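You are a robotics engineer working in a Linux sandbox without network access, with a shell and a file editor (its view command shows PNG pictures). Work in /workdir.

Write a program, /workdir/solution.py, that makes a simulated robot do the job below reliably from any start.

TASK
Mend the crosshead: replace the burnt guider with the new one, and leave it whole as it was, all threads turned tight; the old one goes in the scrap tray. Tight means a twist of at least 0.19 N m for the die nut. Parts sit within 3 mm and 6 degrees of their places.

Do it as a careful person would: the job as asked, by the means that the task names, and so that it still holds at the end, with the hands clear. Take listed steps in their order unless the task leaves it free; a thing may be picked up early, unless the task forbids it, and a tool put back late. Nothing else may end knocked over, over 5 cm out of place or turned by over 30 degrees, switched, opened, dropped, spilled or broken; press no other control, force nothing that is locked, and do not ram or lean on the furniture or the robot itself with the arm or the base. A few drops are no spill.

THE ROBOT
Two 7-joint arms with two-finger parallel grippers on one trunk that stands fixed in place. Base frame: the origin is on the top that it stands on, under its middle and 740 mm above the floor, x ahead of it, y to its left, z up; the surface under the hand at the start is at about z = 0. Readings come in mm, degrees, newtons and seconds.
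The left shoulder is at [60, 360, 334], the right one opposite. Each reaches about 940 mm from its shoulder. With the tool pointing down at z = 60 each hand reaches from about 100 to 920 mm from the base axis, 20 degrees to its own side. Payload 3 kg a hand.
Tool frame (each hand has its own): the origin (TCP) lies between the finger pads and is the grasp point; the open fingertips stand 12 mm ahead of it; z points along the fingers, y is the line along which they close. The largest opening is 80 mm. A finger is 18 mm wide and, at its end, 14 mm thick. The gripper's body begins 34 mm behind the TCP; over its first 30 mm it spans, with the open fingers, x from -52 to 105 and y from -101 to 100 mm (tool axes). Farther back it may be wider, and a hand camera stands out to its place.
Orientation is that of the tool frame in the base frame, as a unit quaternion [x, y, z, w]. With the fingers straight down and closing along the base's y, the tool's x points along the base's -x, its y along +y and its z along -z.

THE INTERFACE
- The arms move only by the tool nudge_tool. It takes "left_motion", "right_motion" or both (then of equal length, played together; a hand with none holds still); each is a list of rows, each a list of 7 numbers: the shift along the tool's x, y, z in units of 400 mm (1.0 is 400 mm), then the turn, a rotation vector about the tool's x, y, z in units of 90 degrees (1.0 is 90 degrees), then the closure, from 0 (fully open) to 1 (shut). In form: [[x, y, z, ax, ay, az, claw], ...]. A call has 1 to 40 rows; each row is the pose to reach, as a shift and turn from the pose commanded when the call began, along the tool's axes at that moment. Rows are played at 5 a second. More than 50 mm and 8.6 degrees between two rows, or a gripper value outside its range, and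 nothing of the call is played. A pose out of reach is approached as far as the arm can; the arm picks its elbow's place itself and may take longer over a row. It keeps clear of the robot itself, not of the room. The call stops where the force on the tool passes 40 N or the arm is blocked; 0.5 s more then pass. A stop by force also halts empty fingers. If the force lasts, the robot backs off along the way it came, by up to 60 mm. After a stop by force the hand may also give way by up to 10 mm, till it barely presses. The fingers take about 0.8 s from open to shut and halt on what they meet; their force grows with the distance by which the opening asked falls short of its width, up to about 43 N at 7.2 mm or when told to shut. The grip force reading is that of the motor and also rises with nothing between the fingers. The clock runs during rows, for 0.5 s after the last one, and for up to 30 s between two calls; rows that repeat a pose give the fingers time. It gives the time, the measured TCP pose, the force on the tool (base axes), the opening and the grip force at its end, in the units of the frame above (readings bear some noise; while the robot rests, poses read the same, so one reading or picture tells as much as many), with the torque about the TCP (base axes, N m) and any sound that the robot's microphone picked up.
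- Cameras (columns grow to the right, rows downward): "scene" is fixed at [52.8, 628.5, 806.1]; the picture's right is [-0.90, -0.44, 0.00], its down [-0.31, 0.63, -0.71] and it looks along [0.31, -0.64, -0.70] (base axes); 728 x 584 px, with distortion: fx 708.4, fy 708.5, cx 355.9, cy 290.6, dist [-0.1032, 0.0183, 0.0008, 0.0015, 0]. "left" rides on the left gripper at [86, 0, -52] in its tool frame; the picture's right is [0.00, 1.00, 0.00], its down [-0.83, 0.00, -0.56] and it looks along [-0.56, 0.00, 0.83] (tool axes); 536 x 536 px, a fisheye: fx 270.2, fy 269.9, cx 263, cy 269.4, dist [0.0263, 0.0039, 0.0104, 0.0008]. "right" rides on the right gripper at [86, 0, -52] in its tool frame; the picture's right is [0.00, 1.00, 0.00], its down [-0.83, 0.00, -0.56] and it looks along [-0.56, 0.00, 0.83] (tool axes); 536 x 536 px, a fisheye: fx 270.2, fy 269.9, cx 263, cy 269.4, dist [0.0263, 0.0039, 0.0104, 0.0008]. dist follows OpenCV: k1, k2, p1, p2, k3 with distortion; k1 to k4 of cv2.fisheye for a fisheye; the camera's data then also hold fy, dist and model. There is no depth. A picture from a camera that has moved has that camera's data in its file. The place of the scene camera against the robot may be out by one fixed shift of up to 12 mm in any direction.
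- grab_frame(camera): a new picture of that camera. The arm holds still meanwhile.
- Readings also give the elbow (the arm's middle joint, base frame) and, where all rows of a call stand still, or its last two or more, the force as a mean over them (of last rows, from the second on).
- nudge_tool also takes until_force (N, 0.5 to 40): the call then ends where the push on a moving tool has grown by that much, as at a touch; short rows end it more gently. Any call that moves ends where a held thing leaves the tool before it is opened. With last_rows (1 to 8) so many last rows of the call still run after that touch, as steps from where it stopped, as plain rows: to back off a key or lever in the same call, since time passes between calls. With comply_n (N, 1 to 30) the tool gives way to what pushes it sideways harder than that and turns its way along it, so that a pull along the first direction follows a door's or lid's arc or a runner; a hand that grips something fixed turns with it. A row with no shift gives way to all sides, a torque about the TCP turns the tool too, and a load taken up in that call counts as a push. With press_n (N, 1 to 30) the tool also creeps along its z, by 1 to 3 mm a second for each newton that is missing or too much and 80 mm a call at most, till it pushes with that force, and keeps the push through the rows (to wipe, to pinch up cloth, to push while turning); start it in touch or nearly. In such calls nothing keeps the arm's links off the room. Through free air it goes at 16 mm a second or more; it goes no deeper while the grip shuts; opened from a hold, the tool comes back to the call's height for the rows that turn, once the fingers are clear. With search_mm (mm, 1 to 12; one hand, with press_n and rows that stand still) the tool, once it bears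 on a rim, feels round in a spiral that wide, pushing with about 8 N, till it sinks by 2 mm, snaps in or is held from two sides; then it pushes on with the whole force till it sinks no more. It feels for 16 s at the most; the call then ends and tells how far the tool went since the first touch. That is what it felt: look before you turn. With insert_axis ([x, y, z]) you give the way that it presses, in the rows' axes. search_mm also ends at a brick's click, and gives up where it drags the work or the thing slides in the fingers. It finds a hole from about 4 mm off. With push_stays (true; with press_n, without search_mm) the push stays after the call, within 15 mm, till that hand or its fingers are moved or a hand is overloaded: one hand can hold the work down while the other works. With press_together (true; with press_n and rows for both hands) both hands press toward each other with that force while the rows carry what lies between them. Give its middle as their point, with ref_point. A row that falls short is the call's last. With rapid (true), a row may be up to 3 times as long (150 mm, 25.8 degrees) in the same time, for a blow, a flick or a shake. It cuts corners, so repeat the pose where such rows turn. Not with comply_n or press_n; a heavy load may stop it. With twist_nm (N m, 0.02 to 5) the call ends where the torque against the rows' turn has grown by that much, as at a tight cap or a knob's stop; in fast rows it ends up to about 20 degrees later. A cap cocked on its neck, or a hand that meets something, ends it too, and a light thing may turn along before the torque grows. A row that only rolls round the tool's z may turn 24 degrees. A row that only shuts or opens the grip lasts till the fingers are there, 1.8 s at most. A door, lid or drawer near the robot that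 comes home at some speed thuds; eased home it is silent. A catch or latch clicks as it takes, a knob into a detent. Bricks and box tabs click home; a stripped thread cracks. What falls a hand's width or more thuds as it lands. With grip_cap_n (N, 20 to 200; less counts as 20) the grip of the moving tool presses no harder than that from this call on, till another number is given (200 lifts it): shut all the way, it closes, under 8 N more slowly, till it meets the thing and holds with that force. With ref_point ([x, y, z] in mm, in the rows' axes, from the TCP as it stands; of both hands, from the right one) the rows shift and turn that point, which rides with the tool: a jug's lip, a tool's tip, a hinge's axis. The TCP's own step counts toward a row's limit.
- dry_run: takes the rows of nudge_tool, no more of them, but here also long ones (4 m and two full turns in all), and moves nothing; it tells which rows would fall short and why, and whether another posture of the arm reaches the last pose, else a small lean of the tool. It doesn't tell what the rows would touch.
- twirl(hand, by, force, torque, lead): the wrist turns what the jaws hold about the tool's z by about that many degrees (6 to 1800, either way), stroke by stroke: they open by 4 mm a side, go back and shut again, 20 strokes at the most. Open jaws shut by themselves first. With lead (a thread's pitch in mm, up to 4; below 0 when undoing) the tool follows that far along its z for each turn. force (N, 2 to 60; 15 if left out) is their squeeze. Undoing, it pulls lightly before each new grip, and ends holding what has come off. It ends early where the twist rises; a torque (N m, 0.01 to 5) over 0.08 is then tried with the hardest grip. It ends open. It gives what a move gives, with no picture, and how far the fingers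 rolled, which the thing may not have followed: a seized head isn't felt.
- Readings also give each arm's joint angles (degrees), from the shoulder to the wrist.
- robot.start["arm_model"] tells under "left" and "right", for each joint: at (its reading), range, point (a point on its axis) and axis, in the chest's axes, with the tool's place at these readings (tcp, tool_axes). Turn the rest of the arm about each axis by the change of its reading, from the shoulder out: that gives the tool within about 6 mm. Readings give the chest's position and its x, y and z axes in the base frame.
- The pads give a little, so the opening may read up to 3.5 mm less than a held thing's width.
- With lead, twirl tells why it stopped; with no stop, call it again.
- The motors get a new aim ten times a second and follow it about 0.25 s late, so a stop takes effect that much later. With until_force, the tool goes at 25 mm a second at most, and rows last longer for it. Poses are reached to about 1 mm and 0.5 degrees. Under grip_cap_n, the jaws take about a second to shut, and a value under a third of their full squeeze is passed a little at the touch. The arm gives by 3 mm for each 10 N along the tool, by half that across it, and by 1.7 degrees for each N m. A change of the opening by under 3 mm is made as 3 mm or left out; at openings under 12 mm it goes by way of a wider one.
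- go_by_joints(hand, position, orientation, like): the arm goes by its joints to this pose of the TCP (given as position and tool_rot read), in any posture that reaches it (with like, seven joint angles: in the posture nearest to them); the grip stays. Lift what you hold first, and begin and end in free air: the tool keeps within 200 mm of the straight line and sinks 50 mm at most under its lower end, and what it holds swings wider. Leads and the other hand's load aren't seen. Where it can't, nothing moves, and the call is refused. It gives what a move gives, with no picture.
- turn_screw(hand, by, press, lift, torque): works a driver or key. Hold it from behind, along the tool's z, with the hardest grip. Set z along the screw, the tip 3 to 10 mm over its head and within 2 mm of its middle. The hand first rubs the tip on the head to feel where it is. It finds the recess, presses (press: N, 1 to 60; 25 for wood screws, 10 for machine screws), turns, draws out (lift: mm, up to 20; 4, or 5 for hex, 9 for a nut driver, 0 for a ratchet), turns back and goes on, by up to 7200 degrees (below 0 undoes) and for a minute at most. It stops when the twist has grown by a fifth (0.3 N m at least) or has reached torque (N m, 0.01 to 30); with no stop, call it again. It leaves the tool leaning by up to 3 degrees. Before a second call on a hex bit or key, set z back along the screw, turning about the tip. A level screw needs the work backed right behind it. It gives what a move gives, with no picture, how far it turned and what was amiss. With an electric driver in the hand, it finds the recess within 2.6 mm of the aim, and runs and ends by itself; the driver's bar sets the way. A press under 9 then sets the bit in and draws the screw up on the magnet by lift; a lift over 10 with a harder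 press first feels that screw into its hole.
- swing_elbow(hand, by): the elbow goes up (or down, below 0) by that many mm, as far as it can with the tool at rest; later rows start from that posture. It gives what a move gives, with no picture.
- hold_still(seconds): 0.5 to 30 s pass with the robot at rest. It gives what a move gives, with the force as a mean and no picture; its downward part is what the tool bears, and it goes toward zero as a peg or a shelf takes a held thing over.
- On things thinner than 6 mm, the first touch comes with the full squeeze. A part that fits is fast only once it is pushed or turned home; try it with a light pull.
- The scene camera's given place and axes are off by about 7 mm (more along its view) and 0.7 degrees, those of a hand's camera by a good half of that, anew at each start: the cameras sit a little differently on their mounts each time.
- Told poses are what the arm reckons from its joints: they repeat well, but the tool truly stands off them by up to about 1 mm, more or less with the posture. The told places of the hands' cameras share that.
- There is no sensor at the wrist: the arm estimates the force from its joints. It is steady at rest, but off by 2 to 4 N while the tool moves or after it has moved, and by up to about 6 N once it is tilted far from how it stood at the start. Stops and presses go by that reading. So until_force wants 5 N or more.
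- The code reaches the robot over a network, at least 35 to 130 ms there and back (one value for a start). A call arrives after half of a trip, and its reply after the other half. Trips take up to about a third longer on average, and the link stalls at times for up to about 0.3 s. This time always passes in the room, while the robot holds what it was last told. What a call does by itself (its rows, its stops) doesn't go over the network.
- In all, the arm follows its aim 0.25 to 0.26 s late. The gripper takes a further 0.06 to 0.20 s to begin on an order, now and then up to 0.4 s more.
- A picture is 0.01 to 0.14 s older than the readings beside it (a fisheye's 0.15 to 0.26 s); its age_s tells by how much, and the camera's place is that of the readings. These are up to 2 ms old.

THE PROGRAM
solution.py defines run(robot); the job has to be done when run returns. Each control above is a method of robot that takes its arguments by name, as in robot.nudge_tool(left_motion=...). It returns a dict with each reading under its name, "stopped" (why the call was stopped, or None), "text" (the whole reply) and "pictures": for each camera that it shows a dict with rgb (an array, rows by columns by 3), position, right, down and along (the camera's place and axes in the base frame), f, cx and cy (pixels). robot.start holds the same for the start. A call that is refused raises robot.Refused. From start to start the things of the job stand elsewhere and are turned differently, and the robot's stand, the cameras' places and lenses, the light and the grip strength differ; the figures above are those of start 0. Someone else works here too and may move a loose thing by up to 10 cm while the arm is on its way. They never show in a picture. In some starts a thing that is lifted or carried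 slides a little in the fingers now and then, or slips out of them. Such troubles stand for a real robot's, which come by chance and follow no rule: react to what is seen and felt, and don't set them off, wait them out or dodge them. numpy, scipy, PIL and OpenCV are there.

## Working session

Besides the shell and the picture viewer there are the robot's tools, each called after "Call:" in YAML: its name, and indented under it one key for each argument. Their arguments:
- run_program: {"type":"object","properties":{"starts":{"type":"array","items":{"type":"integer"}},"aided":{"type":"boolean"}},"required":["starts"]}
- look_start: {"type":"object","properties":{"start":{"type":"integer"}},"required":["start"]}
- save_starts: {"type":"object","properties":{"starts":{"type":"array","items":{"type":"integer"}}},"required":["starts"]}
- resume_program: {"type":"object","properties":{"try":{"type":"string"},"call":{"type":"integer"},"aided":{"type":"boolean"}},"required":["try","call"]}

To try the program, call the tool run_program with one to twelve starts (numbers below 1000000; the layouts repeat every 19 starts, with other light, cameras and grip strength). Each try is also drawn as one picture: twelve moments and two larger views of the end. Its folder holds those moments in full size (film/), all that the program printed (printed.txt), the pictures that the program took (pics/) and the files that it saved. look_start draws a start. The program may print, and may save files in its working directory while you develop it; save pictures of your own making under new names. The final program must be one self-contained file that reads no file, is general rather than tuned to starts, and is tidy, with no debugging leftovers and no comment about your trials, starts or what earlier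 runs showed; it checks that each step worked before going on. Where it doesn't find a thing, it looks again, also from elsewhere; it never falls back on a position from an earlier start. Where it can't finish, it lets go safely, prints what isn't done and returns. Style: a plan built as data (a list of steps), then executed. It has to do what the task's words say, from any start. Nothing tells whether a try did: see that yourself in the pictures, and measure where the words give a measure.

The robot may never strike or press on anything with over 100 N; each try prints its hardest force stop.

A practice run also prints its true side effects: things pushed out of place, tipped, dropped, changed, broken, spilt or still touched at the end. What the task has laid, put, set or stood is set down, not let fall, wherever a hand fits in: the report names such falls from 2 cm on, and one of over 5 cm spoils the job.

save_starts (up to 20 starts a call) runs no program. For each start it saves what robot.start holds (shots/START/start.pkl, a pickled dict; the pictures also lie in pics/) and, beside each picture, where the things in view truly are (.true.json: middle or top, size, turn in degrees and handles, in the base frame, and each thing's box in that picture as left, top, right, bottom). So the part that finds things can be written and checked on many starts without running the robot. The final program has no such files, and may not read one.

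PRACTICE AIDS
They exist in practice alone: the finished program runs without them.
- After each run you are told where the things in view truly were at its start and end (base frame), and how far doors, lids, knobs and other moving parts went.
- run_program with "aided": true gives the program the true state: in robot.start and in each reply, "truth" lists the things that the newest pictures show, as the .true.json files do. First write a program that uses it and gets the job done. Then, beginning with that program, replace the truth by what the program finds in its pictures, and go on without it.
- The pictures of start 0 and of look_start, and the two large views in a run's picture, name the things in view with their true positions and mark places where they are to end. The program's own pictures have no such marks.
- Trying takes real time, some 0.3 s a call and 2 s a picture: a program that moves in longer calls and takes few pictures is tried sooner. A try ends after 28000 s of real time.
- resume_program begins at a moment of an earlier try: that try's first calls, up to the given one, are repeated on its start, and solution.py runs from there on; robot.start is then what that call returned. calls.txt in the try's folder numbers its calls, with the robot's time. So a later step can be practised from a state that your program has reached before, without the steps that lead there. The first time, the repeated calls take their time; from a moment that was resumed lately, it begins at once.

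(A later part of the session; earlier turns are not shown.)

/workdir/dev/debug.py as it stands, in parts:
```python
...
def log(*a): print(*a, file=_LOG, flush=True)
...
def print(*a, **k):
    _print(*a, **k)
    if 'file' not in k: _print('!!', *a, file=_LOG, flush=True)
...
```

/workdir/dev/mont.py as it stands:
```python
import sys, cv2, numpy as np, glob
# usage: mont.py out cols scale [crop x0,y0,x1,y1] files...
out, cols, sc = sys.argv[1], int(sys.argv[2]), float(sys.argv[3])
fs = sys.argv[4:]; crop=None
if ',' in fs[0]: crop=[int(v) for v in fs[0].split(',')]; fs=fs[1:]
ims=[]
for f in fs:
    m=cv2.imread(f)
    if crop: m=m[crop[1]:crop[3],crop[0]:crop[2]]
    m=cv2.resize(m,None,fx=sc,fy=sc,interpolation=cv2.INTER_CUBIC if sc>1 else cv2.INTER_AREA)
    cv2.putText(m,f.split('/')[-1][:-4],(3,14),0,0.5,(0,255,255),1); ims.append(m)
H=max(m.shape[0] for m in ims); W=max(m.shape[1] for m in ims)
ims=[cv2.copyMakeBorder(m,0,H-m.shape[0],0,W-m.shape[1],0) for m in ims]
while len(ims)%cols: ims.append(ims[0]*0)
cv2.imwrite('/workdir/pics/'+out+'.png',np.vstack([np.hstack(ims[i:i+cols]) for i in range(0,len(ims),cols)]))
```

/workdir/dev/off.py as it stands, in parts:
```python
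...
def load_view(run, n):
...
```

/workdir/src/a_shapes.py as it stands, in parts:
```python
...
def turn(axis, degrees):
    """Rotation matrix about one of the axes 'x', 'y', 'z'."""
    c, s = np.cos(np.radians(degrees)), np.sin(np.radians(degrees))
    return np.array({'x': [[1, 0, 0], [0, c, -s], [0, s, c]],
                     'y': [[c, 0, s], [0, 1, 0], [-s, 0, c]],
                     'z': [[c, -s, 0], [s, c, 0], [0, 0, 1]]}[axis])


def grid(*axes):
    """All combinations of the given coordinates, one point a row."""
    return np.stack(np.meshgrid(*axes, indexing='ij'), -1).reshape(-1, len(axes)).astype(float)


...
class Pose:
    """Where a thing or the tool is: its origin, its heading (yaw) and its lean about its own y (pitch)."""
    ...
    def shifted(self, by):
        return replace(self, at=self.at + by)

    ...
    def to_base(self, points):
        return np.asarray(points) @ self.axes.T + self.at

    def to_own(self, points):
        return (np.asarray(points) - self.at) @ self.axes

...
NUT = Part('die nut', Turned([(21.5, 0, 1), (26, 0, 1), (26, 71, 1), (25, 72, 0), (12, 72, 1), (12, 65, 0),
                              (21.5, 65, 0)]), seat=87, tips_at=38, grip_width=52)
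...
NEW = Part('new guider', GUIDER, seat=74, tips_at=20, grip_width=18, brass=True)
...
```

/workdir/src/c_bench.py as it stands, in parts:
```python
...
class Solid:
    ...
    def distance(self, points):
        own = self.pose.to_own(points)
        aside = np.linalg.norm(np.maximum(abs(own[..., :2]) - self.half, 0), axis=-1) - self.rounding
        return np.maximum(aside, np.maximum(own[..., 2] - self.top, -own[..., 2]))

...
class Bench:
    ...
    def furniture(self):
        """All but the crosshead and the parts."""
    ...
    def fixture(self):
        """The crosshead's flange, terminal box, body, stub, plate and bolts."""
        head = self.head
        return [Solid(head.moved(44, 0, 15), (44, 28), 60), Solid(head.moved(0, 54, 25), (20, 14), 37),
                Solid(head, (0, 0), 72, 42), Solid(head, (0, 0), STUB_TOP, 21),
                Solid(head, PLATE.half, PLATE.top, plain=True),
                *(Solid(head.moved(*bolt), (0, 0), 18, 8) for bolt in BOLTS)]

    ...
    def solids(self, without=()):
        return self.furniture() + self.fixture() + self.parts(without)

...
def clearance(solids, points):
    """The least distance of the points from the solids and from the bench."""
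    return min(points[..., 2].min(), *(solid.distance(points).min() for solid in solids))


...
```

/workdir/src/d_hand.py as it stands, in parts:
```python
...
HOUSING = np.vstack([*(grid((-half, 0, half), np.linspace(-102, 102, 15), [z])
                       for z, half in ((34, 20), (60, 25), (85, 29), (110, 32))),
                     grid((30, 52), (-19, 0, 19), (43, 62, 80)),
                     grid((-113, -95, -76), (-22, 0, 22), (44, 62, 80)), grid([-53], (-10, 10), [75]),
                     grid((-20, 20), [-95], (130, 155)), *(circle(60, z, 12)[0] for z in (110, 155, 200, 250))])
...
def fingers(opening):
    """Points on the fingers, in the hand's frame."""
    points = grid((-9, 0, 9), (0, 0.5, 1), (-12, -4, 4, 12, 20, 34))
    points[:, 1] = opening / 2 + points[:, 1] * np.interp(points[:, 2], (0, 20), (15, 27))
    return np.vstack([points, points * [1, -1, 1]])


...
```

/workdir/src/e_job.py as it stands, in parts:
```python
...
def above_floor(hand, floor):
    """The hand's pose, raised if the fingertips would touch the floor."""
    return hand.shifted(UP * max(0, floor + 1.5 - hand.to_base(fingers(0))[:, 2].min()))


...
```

```bash
cd /workdir && cat > dev/lg.sh <<'E'
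#!/bin/bash
# usage: lg.sh run pattern before after
grep -v "   fit " runs/$1/log.txt | sed -E 's/stopped in row/row/; s/\(right hand\): //; s/; the commanded.*//; s/ q7 \S+//' | cut -c1-${W:-170} | grep -m${M:-1} -B$3 -A$4 -E "$2"
E
chmod +x dev/lg.sh; echo 66; dev/lg.sh 017_start66 "arm was stopped" 22 14; echo 72; dev/lg.sh 017_start72 "nut jams" 14 12
```

```text
66
      T die carrier [255, 200, 152] y-90 t0; crosshead die [255, 200, 179] y-90 t0; pressure ring [255, 200, 187] y-90 t0
>> park 
    placing  P([480. -80.   0.] y0 p0.0) -> P([480.  -80.   30.5] y75 p0.0)
  #61 r t117.5 n19  p[479.6, -80.4, 110.4] y75 p-0.3 F[0.4, 0.3, -4.5] Mz-0.06 w37.5 f42.2  
      T die carrier [480, -80, 98] y-135 t1; crosshead die [480, -80, 125] y-135 t1; pressure ring [480, -80, 133] y-135 t1
  #62 picture 9
    fit_load  die pack P([  0.    0.  -30.5] y0 p0.0) True -> Fit([ 1.6 -0.5  0.  -1.6] m0.58)
    fit_load  die pack P([  0.    0.  -30.5] y0 p0.0) False -> Fit([-0.1 -0.7  2.  -3.6] m0.69)
    is_bare   [480. -80.   0.] -> True
  #63 r t119.4 n4  p[479.7, -80.8, 58.8] y75 p1.6 F[-0.2, 1.3, -5.1] Mz-0.1 w37.5 f42.0  
      T die carrier [480, -81, 46] y-135 t1; crosshead die [480, -80, 73] y-135 t1; pressure ring [480, -80, 81] y-135 t1
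  #64 r t121.5 n2 {'until_force': 6} p[478.6, -82.0, 31.1] y75 p1.7 F[-1.2, 0.7, -3.6] Mz0.0 w37.5 f42.4 row 2 the force on the tool changed by as much as was asked
      T die carrier [479, -82, 18] y-135 t1; crosshead die [479, -81, 45] y-135 t1; pressure ring [479, -81, 54] y-135 t1
  #65 r t122.5 n1  p[478.7, -81.9, 31.1] y75 p1.7 F[-0.6, 1.1, -0.9] Mz0.01 w51.5 f0.0  
  #66 r t123.9 n4  p[478.7, -81.9, 92.8] y75 p1.7 F[-1.5, 5.1, -2.0] Mz0.03 w51.5 f0.0  
==== step 4 take off the die (after call 66, t 123.9)
==== step 5 take off the die carrier (after call 66, t 123.9)
==== step 6 put the burnt guider in the scrap tray (after call 66, t 123.9)
>> take  burnt guider
    choose_grasp  burnt guider P([254.9 200.   74. ] y0 p0.0) -> G(P([254.9 200.  106. ] y120 p0.0) o46 held P([  0.   0. -32.] y0 p0.0))
  #68 r t127.3 n16  p[348.0, 92.8, 197.3] y99 p-3.3 F[-0.8, 1.0, -1.4] Mz0.05 w45.6 f0.1 row 11 the force on the tool passed its limit at 58 N (the readings are from afte
      T leaflet [512, 331, 133] y-115 t0
!! Trying again: the arm was stopped: row 11 the force on the tool passed its limit at 58 N (the readings are from after the stop)
>> recover  the arm was stopped: row 11 the force on the tool passed its limit at 58 N (the readings are from after the stop)
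  #69 r t128.3 n1  p[349.2, 91.6, 197.4] y100 p-2.2 F[0.4, -0.1, -1.8] Mz-0.02 w59.6 f0.0  
  #70 r t129.3 n2  p[349.5, 92.1, 197.4] y100 p-2.0 F[0.7, 0.8, -1.2] Mz-0.04 w59.6 f0.0  
>> take  burnt guider
    choose_grasp  burnt guider P([254.9 200.   74. ] y0 p0.0) -> G(P([254.9 200.  106. ] y120 p0.0) o46 held P([  0.   0. -32.] y0 p0.0))
  #72 r t131.6 n5  p[255.0, 199.6, 155.6] y120 p0.0 F[0.3, 2.6, -1.9] Mz-0.05 w45.6 f0.1  
  #73 picture 10
      T burnt guider [255, 200, 99] y-90 t0
    sight_head   -> P([254.9 200.5   0. ] y0 p0.0)
    height_on_head  burnt guider  -> -0.12
    sight_head   -> P([254.9 200.5   0. ] y0 p0.0)
  #74 r t132.8 n2  p[255.5, 201.5, 155.8] y120 p-0.1 F[1.3, 2.2, -1.6] Mz-0.11 w45.6 f0.0  
  #75 r t133.8 n2  p[254.4, 200.4, 155.9] y120 p-0.1 F[0.8, 2.2, -0.6] Mz-0.1 w45.6 f0.1  
  #76 r t136.6 n3 {'until_force': 8} p[254.7, 200.2, 106.5] y120 p0.3 F[1.5, 1.0, -1.3] Mz-0.08 w45.6 f0.0  
72
    anywhere new guider -> P([ 145.3 -115.7    0. ] y0 p0.0) 0.73
==== step 2 unscrew the die nut and set it aside (after call 13, t 20.8)
>> take  die nut
  #14 r t31.7 n2  p[254.3, 1.3, 189.6] y-3 p-0.3 F[0.1, 0.3, 0.7] Mz-0.05 w72.1 f0.0  
  #15 picture 6
    sight_head   -> P([254.6   0.5   0. ] y-0 p0.0)
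  #16 r t32.8 n2  p[254.4, 0.7, 189.3] y-4 p0.2 F[-1.4, 1.5, 1.5] Mz0.05 w72.1 f0.0  
  #17 r t36.1 n3 {'until_force': 8} p[254.7, -0.0, 129.1] y-4 p0.2 F[-0.3, 0.7, 1.4] Mz0.11 w72.1 f0.1  
  #18 r t37.8 n1 {'grip_cap_n': 200} p[254.6, 0.1, 129.1] y-4 p0.2 F[-1.8, -1.1, 5.0] Mz0.25 w51.8 f42.9  
  #19 r t40.3 n10  p[254.8, -0.1, 130.2] y-143 p-0.3 F[4.3, 5.9, -5.2] Mz0.09 w51.8 f42.8  
  #20 r t41.7 n1  p[254.9, -0.1, 130.1] y-143 p-0.1 F[-1.1, 1.3, 0.5] Mz-0.02 w61.8 f0.0  
  #21 r t44.3 n10  p[254.5, -0.5, 129.9] y-4 p-0.2 F[-0.4, 1.0, 0.8] Mz-0.01 w61.8 f0.1  
  #22 r t45.8 n1  p[254.6, -0.2, 130.0] y-4 p-0.2 F[0.0, 0.4, 0.8] Mz-0.02 w51.6 f42.9  
  #23 r t47.9 n10  p[255.1, -0.4, 131.2] y133 p0.4 F[4.8, 7.5, -10.5] Mz0.11 w51.6 f43.3 row 8 the force on the tool passed its limit at 41 N (the readings are from after
!! Trying again: the die nut jams.
>> recover  the die nut jams
  #24 r t50.3 n1  p[255.0, -0.4, 131.2] y134 p0.5 F[-1.0, -0.2, 1.4] Mz0.07 w65.6 f0.0  
  #25 r t51.3 n2  p[255.1, -0.4, 131.2] y133 p0.4 F[-0.5, -0.2, 0.6] Mz0.1 w65.6 f0.1  
>> take  die nut
  #26 r t56.4 n22  p[254.7, 0.3, 188.9] y-3 p-0.1 F[-0.6, -0.1, 0.2] Mz0.13 w71.6 f0.1  
  #27 picture 7
    sight_head   -> P([254.8   0.7   0. ] y-0 p0.0)
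  #28 r t57.5 n2  p[253.8, 0.8, 188.9] y-3 p0.2 F[-0.3, 0.8, 0.8] Mz0.1 w71.6 f0.0  
  #29 r t60.7 n3 {'until_force': 8} p[255.2, 0.9, 129.1] y-4 p-0.0 F[0.4, 0.0, 0.6] Mz-0.03 w71.6 f0.1  
  #30 r t62.4 n1 {'grip_cap_n': 200} p[255.3, -0.1, 129.0] y-4 p-0.2 F[3.3, -1.7, 1.3] Mz-0.06 w51.8 f43.1  
  #31 r t64.9 n10  p[254.5, -0.5, 130.1] y-143 p0.1 F[-9.4, -9.3, 6.6] Mz-0.02 w51.8 f42.6  
  #32 r t66.5 n1  p[254.8, -0.3, 130.1] y-143 p-0.0 F[-0.6, -0.8, 0.7] Mz-0.01 w61.8 f0.1  
```

```bash
cd /workdir && dev/lg.sh 017_start58 "==== step 2" 0 0;  dev/lg.sh 017_start58 "until_force': 12" 0 62
```

```text
==== step 2 unscrew the die nut and set it aside (after call 13, t 19.6)
  #44 r t87.5 n2 {'until_force': 12} p[205.7, 149.3, 146.3] y-131 p-0.1 F[0.0, -0.2, -2.8] Mz-0.01 w51.8 f30.8  
      T die nut [205, 150, 132] y11 t1
  #45 r t89.3 n6  p[205.2, 149.5, 207.4] y-131 p-0.1 F[-0.3, 1.2, -4.8] Mz-0.16 w51.8 f31.3  
      T die nut [205, 150, 193] y11 t0
>> park 
    placing  P([220. 300.   0.] y0 p0.0) -> P([220.  300.   50.1] y135 p0.0)
  #47 r t90.9 n19  p[207.0, 168.5, 234.4] y-142 p-0.0 F[-0.4, -0.8, -3.7] Mz-0.12 w51.8 f31.3  ['right hand out of reach, approached as far as the arm can: row 4 (row 4: 
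      T die nut [207, 169, 220] y-1 t0
  #48 picture 7
      T die carrier [205, 150, 103] y-90 t0
    fit_load  die nut P([ -0.   -0.  -50.1] y0 p0.0) True -> Fit([-0.7  0.5  0.1 -0.2] m0.58)
    fit_load  die nut P([ -0.   -0.  -50.1] y0 p0.0) False -> Fit([-1.3  0.4  0.6 -0.8] m0.60)
    is_bare   [220. 300.   0.] -> True
  #49 r t92.3 n12  p[207.0, 168.3, 234.2] y-143 p-0.0 F[-1.2, -0.4, -3.1] Mz-0.1 w51.8 f31.0  ['right hand out of reach, approached as far as the arm can: row 1 (row 1: t
  #50 r t93.1 n12 {'until_force': 6} p[207.0, 168.3, 234.2] y-143 p-0.0 F[-1.2, -0.4, -3.1] Mz-0.1 w51.8 f30.2  ['right hand out of reach, approached as far as the arm ca
  #51 r t94.3 n1  p[207.1, 168.4, 234.6] y-143 p-0.0 F[-0.3, -0.4, 0.4] Mz-0.1 w66.0 f0.1  
      T die nut [290, 269, 26] y-68 t90
  #52 r t95.5 n2  p[207.2, 168.3, 234.5] y-143 p-0.1 F[-0.5, 0.0, 0.4] Mz-0.12 w66.0 f0.1  
==== step 3 take off the pressure ring (after call 52, t 95.5)
>> take  die pack
    choose_grasp  die pack P([206.4 149.8  85. ] y-0 p0.0) -> G(P([206.4 149.8 115.5] y120 p0.0) o66 held P([  0.    0.  -30.5] y0 p-0.0))
  #54 r t99.6 n14  p[206.5, 150.1, 178.8] y120 p-0.1 F[0.0, 1.2, 1.5] Mz0.05 w66.0 f0.1  
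  #55 picture 8
    sight_head   -> P([206.6 150.    0. ] y-0 p0.0)
    height_on_head  die pack  -> -0.18
    sight_head   -> P([206.6 150.    0. ] y-0 p0.0)
  #56 r t100.9 n2  p[206.6, 150.2, 179.0] y120 p-0.1 F[0.3, 1.2, 1.0] Mz0.06 w66.0 f0.1  
  #57 r t104.3 n3 {'until_force': 8} p[207.0, 150.1, 115.6] y120 p-0.1 F[-2.2, 0.3, 2.7] Mz0.23 w66.0 f0.1  
  #58 r t105.5 n1 {'grip_cap_n': 200} p[206.0, 149.7, 115.7] y120 p0.3 F[-4.5, -1.1, 2.9] Mz0.2 w37.7 f30.8  
  #59 r t107.1 n5  p[206.4, 149.5, 164.4] y120 p0.2 F[0.4, 0.1, -3.2] Mz-0.07 w37.7 f31.1  
      T die carrier [206, 149, 152] y-90 t0; crosshead die [206, 149, 179] y-90 t0; pressure ring [206, 149, 187] y-89 t0
>> park 
    placing  P([240. 320.   0.] y0 p0.0) -> P([240.  320.   30.5] y120 p0.0)
  #61 r t109.8 n17  p[229.9, 263.6, 305.0] y120 p0.2 F[0.1, -0.1, -1.6] Mz-0.1 w37.7 f31.3  ['right hand out of reach, approached as far as the arm can: row 9 (row 9: the
      T die carrier [229, 264, 293] y-90 t0; crosshead die [230, 264, 320] y-90 t0; pressure ring [229, 264, 328] y-88 t0
  #62 picture 9
      T burnt guider [205, 150, 99] y-90 t0
    fit_load  die pack P([  0.    0.  -30.5] y0 p-0.0) True -> Fit([ 1.2 -0.6  0.1  0.5] m0.67)
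    fit_load  die pack P([  0.    0.  -30.5] y0 p-0.0) False -> Fit([ 0.  -0.8  1.2 -0.6] m0.73)
    is_bare   [240. 320.   0.] -> True
  #63 r t111.0 n12  p[229.8, 263.6, 303.9] y120 p0.2 F[0.0, 0.2, -0.4] Mz-0.05 w37.7 f30.7  ['right hand out of reach, approached as far as the arm can: row 1 (row 1: the
      T die carrier [229, 264, 291] y-90 t0; crosshead die [230, 264, 318] y-90 t0
  #64 r t111.8 n9 {'until_force': 6} p[229.8, 263.6, 304.0] y120 p0.2 F[-0.1, 0.2, -0.5] Mz-0.05 w37.7 f31.2  ['right hand out of reach, approached as far as the arm can:
  #65 r t112.9 n1  p[229.9, 263.8, 303.9] y120 p0.2 F[-0.1, -0.2, 2.3] Mz-0.07 w51.6 f0.1  ['heard: thud']
      T die carrier [226, 248, 19] y-113 t90; crosshead die [184, 295, 13] y-129 t90; pressure ring [145, 304, 6] y-95 t0; die nut [292, 266, 26] y-68 t90
  #66 r t113.9 n2  p[229.9, 263.8, 303.7] y120 p0.2 F[-0.1, -0.1, 2.3] Mz-0.06 w51.6 f0.1  
      T die carrier [225, 246, 19] y-113 t90; crosshead die [186, 297, 13] y-129 t90
==== step 4 take off the die (after call 66, t 113.9)
==== step 5 take off the die carrier (after call 66, t 113.9)
==== step 6 put the burnt guider in the scrap tray (after call 66, t 113.9)
>> take  burnt guider
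    choose_grasp  burnt guider P([206.4 149.8  74. ] y-0 p0.0) -> G(P([206.4 149.8 106. ] y120 p0.0) o46 held P([  0.   0. -32.] y0 p-0.0))
  #68 r t116.3 n6  p[206.2, 150.1, 155.6] y120 p-0.4 F[-1.2, 0.8, 0.7] Mz0.0 w45.6 f0.1  
  #69 picture 10
    sight_head   -> P([206.4 149.9   0. ] y-0 p0.0)
    height_on_head  burnt guider  -> -0.11
    sight_head   -> P([206.4 149.9   0. ] y-0 p0.0)
  #70 r t117.7 n2  p[205.9, 150.3, 155.6] y120 p0.2 F[-1.1, 0.3, 1.6] Mz0.01 w45.6 f0.1  
  #71 r t120.5 n3 {'until_force': 8} p[206.7, 150.6, 105.7] y120 p0.1 F[0.3, 0.6, 4.1] Mz0.13 w45.6 f0.0  
  #72 r t121.7 n1 {'grip_cap_n': 200} p[206.2, 150.3, 105.6] y120 p0.1 F[-1.9, -1.2, 4.4] Mz0.09 w17.0 f31.4  
  #73 r t122.9 n3  p[207.2, 150.0, 132.3] y120 p0.1 F[-2.0, 0.7, -0.9] Mz-0.14 w17.0 f31.6  
      T burnt guider [207, 150, 125] y-91 t1
    placing  P([ 287.2 -113.4    4. ] y0 p0.0) -> P([ 287.2 -113.4   36. ] y150 p0.0)
```

```bash
cd /workdir/dev && cat > t11.py <<'E'
from off import *
for run in sorted(os.listdir('/workdir/runs')):
    if not any(run.startswith(a) for a in sys.argv[1:]): continue
    v, b, T = load_view(run, 6); t = T.get('leaflet'); tr = T.get('scrap tray')
    P = Pose(np.array([*t['centre'][:2], 0.]), t['yaw'] + 90)
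    print(run, 'leaflet', b.leaflet and (P.to_own(b.leaflet.at)[:2].round(0), round(b.leaflet.yaw - P.yaw)), 'tray', b.tray and tr and ((b.tray.at - tr['centre'])[:2].round(0), round((b.tray.yaw - tr['yaw'] + 90) % 180 - 90)), 'holder', b.holder and b.holder.at[:2].round(0))
print(t)
E
python t11.py 012 013 017; cd ..; python dev/mont.py m 4 0.75 runs/017_start66/pics/*right.png 2>/dev/null; ls runs/017_start66/pics | head -5
```

```text
012_start40 leaflet (array([-94.,   1.]), -1) tray (array([ 1., -1.]), -2) holder [207. -48.]
013_start38 leaflet (array([-94.,  -4.]), 1) tray (array([ 2., -2.]), 0) holder [254. -55.]
013_start39 leaflet (array([-95.,   5.]), 0) tray (array([ 2., -2.]), 0) holder [156. -48.]
013_start41 leaflet (array([-94., -10.]), 1) tray (array([ 0., -0.]), -2) holder [ 205. -147.]
013_start44 leaflet (array([-95.,  11.]), -1) tray (array([ 1., -1.]), 0) holder [205. -98.]
013_start45 leaflet (array([-92.,   6.]), -1) tray (array([ 4., -0.]), 0) holder [157. -48.]
013_start47 leaflet (array([-93.,  13.]), -1) tray (array([ 0., -3.]), 1) holder [206.   2.]
013_start48 leaflet (array([-94.,  -5.]), 1) tray (array([ 1., -1.]), 0) holder [255. -46.]
013_start49 leaflet (array([-94.,  -4.]), -1) tray (array([ 4., -1.]), 1) holder [256. -98.]
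013_start50 leaflet (array([-94.,   4.]), 0) tray (array([2., 1.]), 0) holder [206.   2.]
013_start53 leaflet (array([-93.,   3.]), 0) tray (array([ 3., -1.]), 0) holder [ 206. -195.]
013_start54 leaflet (array([-94.,  10.]), 0) tray (array([ 2., -1.]), 0) holder [ 205. -147.]
013_start55 leaflet (array([-94.,  10.]), 0) tray (array([ 0., -1.]), 0) holder [205.   1.]
017_start39 leaflet (array([-95.,   5.]), 0) tray (array([ 3., -2.]), 0) holder [156. -49.]
017_start48 leaflet (array([-94.,  -5.]), 1) tray (array([ 1., -1.]), 0) holder [255. -46.]
017_start57 leaflet (array([-91.,  -4.]), 1) tray (array([ 2., -2.]), 0) holder [255. -48.]
017_start58 leaflet (array([-92.,  -7.]), 0) tray (array([ 3., -1.]), 0) holder [157. -48.]
017_start64 leaflet (array([-93.,   7.]), -1) tray (array([3., 0.]), 0) holder [157. -47.]
017_start66 leaflet (array([-94.,  29.]), -1) tray (array([ 0., -3.]), 0) holder [206.   1.]
017_start67 leaflet (array([-94.,  -5.]), 1) tray (array([ 1., -3.]), 0) holder [254. -48.]
017_start68 leaflet (array([-94.,   2.]), -1) tray (array([ 2., -1.]), 0) holder [254. -98.]
017_start69 leaflet (array([-93.,   1.]), 0) tray (array([ 3., -1.]), 0) holder [206.  -4.]
017_start72 leaflet (array([-94.,  -6.]), 0) tray (array([2., 1.]), -1) holder [ 205. -194.]
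017_start73 leaflet (array([-94.,  10.]), 0) tray (array([ 3., -2.]), 0) holder [ 206. -147.]
017_start74 leaflet (array([-93.,  -2.]), 0) tray (array([ 3., -1.]), 1) holder [206.  -3.]
{'name': 'leaflet', 'centre': [568.0, 259.0, 133.0], 'size': [420.0, 193.0, 265.0], 'yaw': -94.0, 'tilt': 0, 'foot_top_z': [0.0, 265.0]}
000_left.json
000_left.png
000_right.json
000_right.png
000_scene.json
```

```bash
cd /workdir && grep -h "out of reach" runs/017_start58/log.txt | cut -c100-500 | head -4; for r in 58 68; do echo == $r; sed -n '/==== step 6/,/==== step 7/p' runs/017_start$r/log.txt | grep -E "find_slab|placing|picture|!!" | cut -c1-150; done; echo 69; grep -E "anywhere|near |search|picture" runs/017_start69/log.txt | cut -c1-120 | sed -n '6,36p' | tr '\n' ' '; echo 74;  dev/lg.sh 017_start74 "has slipped" 7 32 | cut -c1-140
```

```text
31.0  ['right hand out of reach, approached as far as the arm can: row 4 (row 4: the arm would meet the other arm; short by 6.0 mm and 4.0 degrees)']
0.6  ['right hand out of reach, approached as far as the arm can: row 1 (row 1: the arm would meet the other arm; short by 19.0 mm and 8.0 degrees)']
w51.8 f30.2 q7 -130.6  ['right hand out of reach, approached as far as the arm can: row 1 (row 1: the arm would meet the other arm; short by 21.0 mm and 7.0 degrees)']
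  ['right hand out of reach, approached as far as the arm can: row 9 (row 9: the arm would meet the other arm; short by 23.0 mm and 0.0 degrees)']
== 58
  #69 picture 10
    placing  P([ 287.2 -113.4    4. ] y0 p0.0) -> P([ 287.2 -113.4   36. ] y150 p0.0)
  #76 picture 11
    find_slab   red  -> P([ 285.2 -101.     0. ] y87 p0.0) 0.66
!! Trying again: the scrap tray is not where it was.
    placing  P([ 285.2 -101.     4. ] y0 p0.0) -> P([ 285.6 -101.8   36. ] y150 p-1.7)
  #79 picture 12
    find_slab   red  -> P([ 275.4 -112.1    0. ] y87 p0.0) 0.67
!! Trying again: the scrap tray is not where it was.
    placing  P([ 275.4 -112.1    4. ] y0 p0.0) -> P([ 276.2 -113.1   35.9] y150 p-2.2)
  #82 picture 13
    find_slab   red  -> P([ 284.8 -112.4    0. ] y-93 p0.0) 0.85
!! Trying again: the scrap tray is not where it was.
    placing  P([ 284.8 -112.4    4. ] y0 p0.0) -> P([ 285.3 -113.2   35.9] y150 p-0.9)
  #85 picture 14
    find_slab   red  -> P([ 284.5 -112.6    0. ] y86 p0.0) 0.82
  #90 picture 15
    find_slab   red  -> P([280.4 -99.4   0. ] y98 p0.0) 0.38
    find_slab   white  -> P([378.9   0.1   0. ] y-71 p0.0) 0.36
== 68
  #69 picture 10
    placing  P([173.7 -68.8   4. ] y0 p0.0) -> P([173.7 -68.8  36. ] y150 p0.0)
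  #76 picture 11
    find_slab   red  -> P([160.8 -58.9   0. ] y4 p0.0) 0.63
!! Trying again: the scrap tray is not where it was.
    placing  P([160.8 -58.9   4. ] y0 p0.0) -> P([161.5 -60.4  35.9] y120 p-0.2)
  #79 picture 12
    find_slab   red  -> P([173.1 -68.5   0. ] y-86 p0.0) 0.77
!! Trying again: the scrap tray is not where it was.
    placing  P([173.1 -68.5   4. ] y0 p0.0) -> P([175.1 -69.6  35.9] y150 p-0.8)
  #82 picture 13
    find_slab   red  -> P([170.3 -53.9   0. ] y95 p0.0) 0.60
!! Trying again: the scrap tray is not where it was.
    placing  P([170.3 -53.9   4. ] y0 p0.0) -> P([172.3 -55.3  35.9] y150 p-1.0)
  #85 picture 14
    find_slab   red  -> P([170.1 -53.7   0. ] y95 p0.0) 0.62
  #90 picture 15
    find_slab   red  -> P([169.4 -47.7   0. ] y94 p0.0) 0.51
    find_slab   white  -> P([254.2 -98.3   0. ] y-90 p0.0) 0.72
69
    anywhere new guider -> P([186.2 152.8   0. ] y0 p0.0) 0.39   #15 picture 6   #48 picture 7   #55 picture 8   #62 picture 9   #69 picture 10   #76 picture 11   #81 picture 12     near burnt guider P([330.6 -12.2   4. ] y60 p0.0) 0.83 >> search   [255.5 199.8   0. ]   #83 picture 13   #85 picture 14   #87 picture 15   #89 picture 16     anywhere new guider -> P([186.5 153.    0. ] y0 p0.0) 0.41   #91 picture 17     anywhere new guider -> P([186.6 153.2   0. ] y0 p0.0) 0.38   #93 picture 18     anywhere new guider -> P([186.7 153.3   0. ] y0 p0.0) 0.34   #95 picture 19     anywhere new guider -> P([186.8 153.2   0. ] y0 p0.0) 0.37   #97 picture 20     anywhere new guider -> P([187.  152.5   0. ] y0 p0.0) 0.37   #99 picture 21     anywhere new guider -> P([187.2 152.8   0. ] y0 p0.0) 0.33   #101 picture 22     anywhere new guider -> P([187.3 152.9   0. ] y0 p0.0) 0.46   #104 picture 23     near new guider P([186.3 152.7   0. ] y0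 p0.0) 0.69   #111 picture 24   #117 picture 25 74
    near new guider P([201.6 114.7   0. ] y0 p0.0) 0.61
  #86 r t154.4 n2  p[201.7, 114.2, 94.7] y75 p-14.8 F[-1.3, -2.2, -1.4] Mz0.0 w46.1 f0.1  
  #87 r t157.7 n3 {'until_force': 8} p[202.2, 115.4, 34.2] y75 p-15.4 F[-0.7, -0.8, -1.5] Mz0.08 w46.1 f0.0  
  #88 r t158.9 n1 {'grip_cap_n': 200} p[202.2, 115.3, 34.2] y75 p-15.4 F[-0.4, -1.1, -1.1] Mz0.03 w17.0 f26.0  
      T new guider [202, 114, 25] y-10 t2
  #89 r t160.2 n5  p[202.0, 115.2, 102.4] y75 p-15.4 F[-1.0, -1.2, -1.9] Mz-0.13 w0.0 f18.8 row 4 the held thing left the tool
      T new guider [203, 114, 25] y-6 t0
!! Trying again: the new guider has slipped from the fingers.
>> recover  the new guider has slipped from the fingers
  #90 r t161.6 n4  p[202.0, 115.2, 102.3] y75 p-15.4 F[-1.0, -1.0, -2.0] Mz-0.16 w0.0 f18.9  
  #91 r t162.6 n1  p[202.0, 115.2, 102.2] y75 p-15.4 F[-1.0, -1.0, -2.0] Mz-0.17 w14.1 f0.1  
  #92 r t163.6 n2  p[202.0, 115.2, 102.3] y75 p-15.4 F[-1.0, -1.1, -2.0] Mz-0.16 w14.1 f0.0  
>> retrieve  new guider
>> search   [202.  115.2 102.4]
  #93 r t166.7 n12  p[202.1, 115.0, 220.2] y-12 p-0.1 F[-3.3, -2.0, -2.4] Mz-0.13 w14.1 f0.1  
  #94 picture 14
  #95 r t169.8 n12  p[202.2, 115.2, 219.8] y73 p0.2 F[-2.2, -1.8, -3.0] Mz0.0 w14.1 f0.1  
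  #96 picture 15
    find_slab   red  -> P([307.6   6.4   0. ] y-3 p0.0) 0.73
    find_slab   white  -> P([204.7  -2.8   0. ] y-90 p0.0) 0.73
  #97 r t174.4 n13  p[202.0, 115.3, 220.0] y164 p0.0 F[-1.2, 0.1, -2.6] Mz-0.21 w14.1 f0.0  
  #98 picture 16
  #99 r t177.6 n12  p[201.9, 115.4, 220.2] y-112 p-0.1 F[-1.2, -2.1, -2.1] Mz0.0 w14.1 f0.3  
  #100 picture 17
    find_slab   red  -> P([307.5   5.9   0. ] y-3 p0.0) 0.68
    find_slab   white  -> P([205.2  -2.5   0. ] y-90 p0.0) 0.71
    anywhere new guider -> P([203.6 114.9   0. ] y0 p0.0) 0.62
>> take  new guider
    choose_grasp  new guider P([203.6 114.9   0. ] y0 p0.0) -> G(P([203.6 114.9  33.9] y75 p-15.0) o46 held P([ -8.8   0.  -32.8] y0 p15.0))
  #102 r t190.9 n25  p[203.5, 114.6, 94.8] y75 p-15.0 F[-2.8, -0.2, -1.6] Mz0.09 w46.1 f0.0  
  #103 picture 18
    near new guider P([203.3 114.3   0. ] y0 p0.0) 0.57
  #104 r t192.2 n2  p[203.5, 114.5, 94.7] y75 p-15.0 F[-3.0, -0.2, -1.4] Mz0.08 w46.1 f0.1  
  #105 r t195.4 n3 {'until_force': 8} p[202.2, 113.9, 33.9] y75 p-14.6 F[-1.9, -1.2, 0.7] Mz0.17 w46.1 f0.2  
  #106 r t196.6 n1 {'grip_cap_n': 200} p[202.2, 114.0, 34.0] y75 p-14.6 F[-1.9, -1.0, 1.1] Mz0.12 w17.0 f25.7  
  #107 r t198.2 n5  p[202.5, 113.4, 115.1] y75 p-14.6 F[-1.3, -1.4, 0.3] Mz0.01 w17.0 f26.1  
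      T new guider [203, 114, 106] y-6 t1
>> insert  new guider
    placing  P([255.5 200.2  74. ] y-0 p0.0) -> P([255.5 200.2 107.9] y120 p-15.0)
  #109 r t201.2 n11  p[256.0, 200.5, 144.5] y120 p-15.1 F[-1.7, -1.7, -1.4] Mz0.07 w17.0 f25.5  
```

```bash
cd /workdir/dev && cat > t12.py <<'E'
from off import *
v, b, T = load_view('017_start39', 14)
print(b.loose, b.leaflet, T['leaflet'])
g = b.loose[NEW]
S = b.solids(without=[NEW]); leaf = b.furniture()[-1]; rest = [s for s in S if s.top < 200]
P = Pose(np.array([459., 51, 0]), 2); 
for pitch in (0, 10, 20, 25, 30):
  for roll in (0, 5, 8, 12):
    for mis in (0, 15, 30):
      for op in (26,):
        best = None
        for sr in (1, -1):
          for sm in (1, -1):
            R = turn('z', g.yaw + sm * mis) @ turn('x', sr * roll) @ turn('y', pitch)
            up = (turn('z', g.yaw + sm * mis) @ turn('x', sr * roll))[:, 2]
            c = g.to_base([0, 0, 22 if pitch == 0 else 20 + 12 * np.sin(np.radians(pitch)) + 9 * np.cos(np.radians(pitch))])
            F = fingers(op + mis * 0.4) @ R.T + c
            depth0 = -((F - c) @ up).min()
            h = max((1.0 - F[:, 2].min()) / up[2], depth0 - (3.5 if pitch == 0 else 5))
            c = c + h * up; H = HOUSING @ R.T + c
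            r = (leaf.distance(H).min(), clearance(rest, H), depth0 - h)
            if best is None or min(r[:2]) > min(best[:2]): best = r
        print(pitch, roll, mis, np.round(best, 1), end=' | ')
    print()
E
python t12.py
```

```text
{Part(name='die nut', shape=<built.Turned object at 0x7f7082735bd0>, seat=87, tips_at=38, grip_width=52, pieces=(), brass=False): Pose(at=array([207.74, 170.99,   0.  ]), yaw=np.float64(214.55080806478549), pitch=0.0), Part(name='die pack', shape=<built.Turned object at 0x7f708273caf0>, seat=85, tips_at=18.5, grip_width=38, pieces=(Part(name='die carrier', shape=<built.Turned object at 0x7f7082702190>, seat=85, tips_at=18.5, grip_width=38, pieces=(), brass=False), Part(name='crosshead die', shape=<built.Turned object at 0x7f7082702060>, seat=113, tips_at=10.5, grip_width=26, pieces=(), brass=False), Part(name='pressure ring', shape=<built.Turned object at 0x7f7082735590>, seat=133, tips_at=1.5, grip_width=38, pieces=(), brass=False)), brass=False): Pose(at=array([ 399.71, -240.15,    0.  ]), yaw=np.float64(60.10060692970566), pitch=0.0), Part(name='burnt guider', shape=<built.Turned object at 0x7f7082f57a10>, seat=74, tips_at=20, grip_width=18, pieces=(), brass=False): Pose(at=array([ 283.66, -112.49,    4.  ]), yaw=np.float64(150.2048069318995), pitch=0.0)} Pose(at=array([364.  ,  52.79,   0.  ]), yaw=2.0, pitch=0.0) {'name': 'leaflet', 'centre': [459.0, 51.0, 133.0], 'size': [420.0, 193.0, 265.0], 'yaw': -88.0, 'tilt': 0, 'foot_top_z': [0.0, 265.0]}Traceback (most recent call last):
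  File "/workdir/dev/t12.py", line 4, in <module>
    g = b.loose[NEW]
        ~~~~~~~^^^^^
KeyError: Part(name='new guider', shape=<built.Turned object at 0x7f7082f57a10>, seat=74, tips_at=20, grip_width=18, pieces=(), brass=True)
```

```bash
cd /workdir && ls runs/017_start39/pics | grep png | sed -n '1,22p' | tr '\n' ' '; python dev/mont.py m 3 1 $(ls runs/017_start39/pics/*right.png | sed -n '15,17p')
```

```text
000_left.png 000_right.png 000_scene.png 003_right.png 006_right.png 009_right.png 012_right.png 016_right.png 019_right.png 062_right.png 070_right.png 079_right.png 083_right.png 091_right.png 099_right.png 105_right.png 110_right.png 113_right.png 115_right.png 117_right.png 122_right.png 125_right.png 
```

View /workdir/pics/m.png

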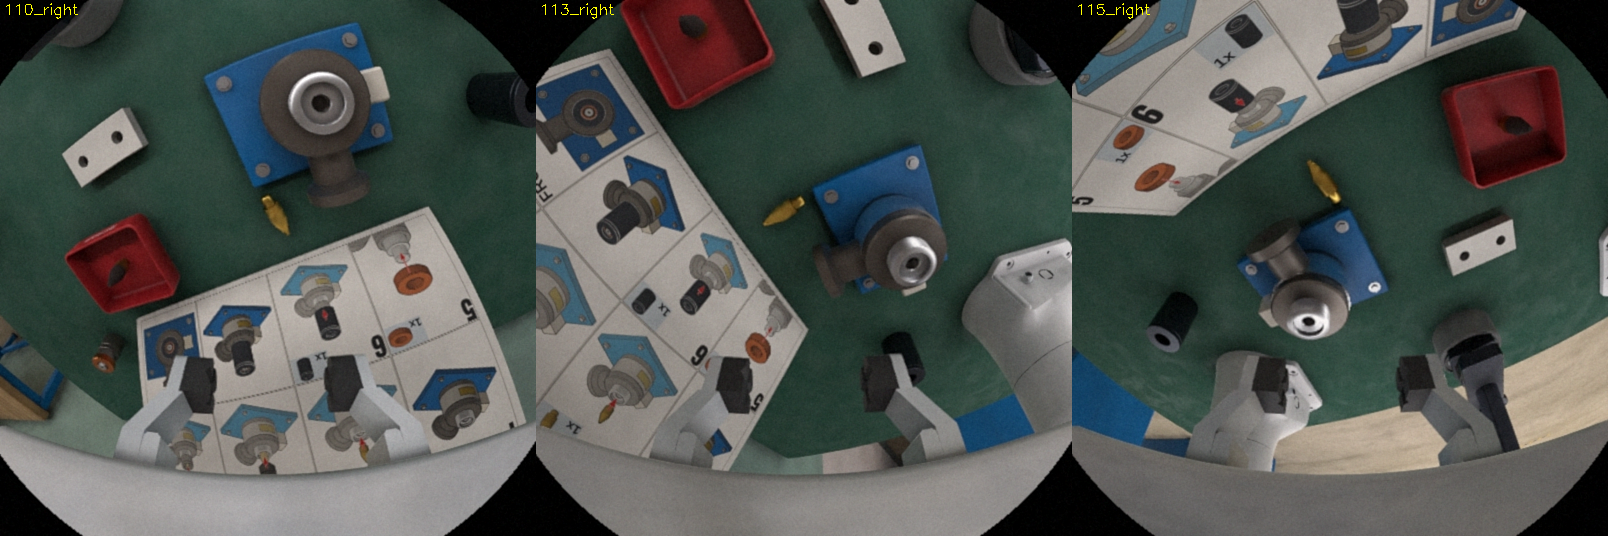

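```bash
cd /workdir/dev && cat > t12.py <<'E'
from off import *
v, b, T = load_view('017_start39', 12)
g = b.loose[NEW]; print(g)
S = b.solids(without=[NEW, NUT]); leaf = b.furniture()[-1]; fl = b.fixture()[0]; rest = [s for s in b.fixture()[1:]]
tips = grid((-9, 9), [0], [-12])
for pitch in (0, 10, 15, 20, 25, 30, 35, 40, 45):
    for mis in (-20, -10, 0):
        hand = Pose(g.at, g.yaw + mis, pitch)
        hand = hand.shifted(g.axis * (20 - g.to_own(hand.to_base(tips))[:, 2].min())); hand = above_floor(hand, 0)
        H = hand.to_base(HOUSING)
        print(pitch, mis, np.round([leaf.distance(H).min(), fl.distance(H).min(), clearance(rest, H)], 1), HOUSING[leaf.distance(H).argmin()].round(), HOUSING[fl.distance(H).argmin()].round(), end=' | ')
    print()
E
python t12.py
```

```text
Pose(at=array([278.23,  81.08,   9.  ]), yaw=np.float64(7.754072692373809), pitch=90)
0 -20 [ 32.7   0.  -14.5] [52. 19. 43.] [-25.  44.  60.] | 0 -10 [33.9  0.  -2.4] [52. 19. 43.] [-20.  44.  34.] | 0 0 [33.4  0.  13.8] [ 52. -19.  43.] [-20.  44.  34.] | 
10 -20 [21.2  0.   0.9] [52. 19. 43.] [-95.  22.  44.] | 10 -10 [22.1  3.3  2.7] [52. 19. 43.] [-25.  44.  60.] | 10 0 [21.7  0.  14.3] [ 52. -19.  43.] [-20.  44.  34.] | 
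15 -20 [15.7  2.6  4.6] [52. 19. 43.] [-76.  22.  44.] | 15 -10 [16.6  7.4 10.5] [52. 19. 43.] [-20.  44.  34.] | 15 0 [16.1  0.  15.2] [ 52. -19.  43.] [-20.  58.  34.] | 
20 -20 [10.6  8.2  9.8] [52. 19. 43.] [-76.  22.  44.] | 20 -10 [11.3 11.5 17.7] [52. 19. 43.] [-20.  44.  34.] | 20 0 [10.9  0.  17.7] [ 52. -19.  43.] [-20.  87.  34.] | 
25 -20 [ 5.7 13.2 16.3] [52. 19. 43.] [-76.  22.  44.] | 25 -10 [ 6.4 13.2 24. ] [52. 19. 43.] [-76.  22.  44.] | 25 0 [ 5.9  2.3 24.2] [ 52. -19.  43.] [-20.  87.  34.] | 
30 -20 [ 1.2 17.5 23.8] [52. 19. 43.] [-76.  22.  44.] | 30 -10 [ 0.  17.5 27.6] [ 60.   0. 110.] [-76.  22.  44.] | 30 0 [ 0.   6.3 27.6] [ 60.   0. 110.] [-20.  87.  34.] | 
35 -20 [ 0.  21.1 21.9] [ 32. 102. 110.] [-76.  22.  44.] | 35 -10 [ 0.  21.1 21.9] [ 52. -19.  43.] [-76.  22.  44.] | 35 0 [ 0.  10.1 21.9] [ 52. -19.  43.] [-20.  87.  34.] | 
40 -20 [ 0. 24. 16.] [29. 87. 85.] [-76.  22.  44.] | 40 -10 [ 0. 24. 16.] [ 52. -19.  43.] [-76.  22.  44.] | 40 0 [ 0.  13.9 16. ] [  32. -102.  110.] [-20.  87.  34.] | 
45 -20 [ 0.  26.2 10. ] [25. 87. 60.] [-76.  22.  44.] | 45 -10 [ 0.  26.2 10. ] [ 32. -15. 110.] [-76.  22.  44.] | 45 0 [ 0.  17.5 10. ] [  29. -102.   85.] [-20.  87.  34.] | 
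```

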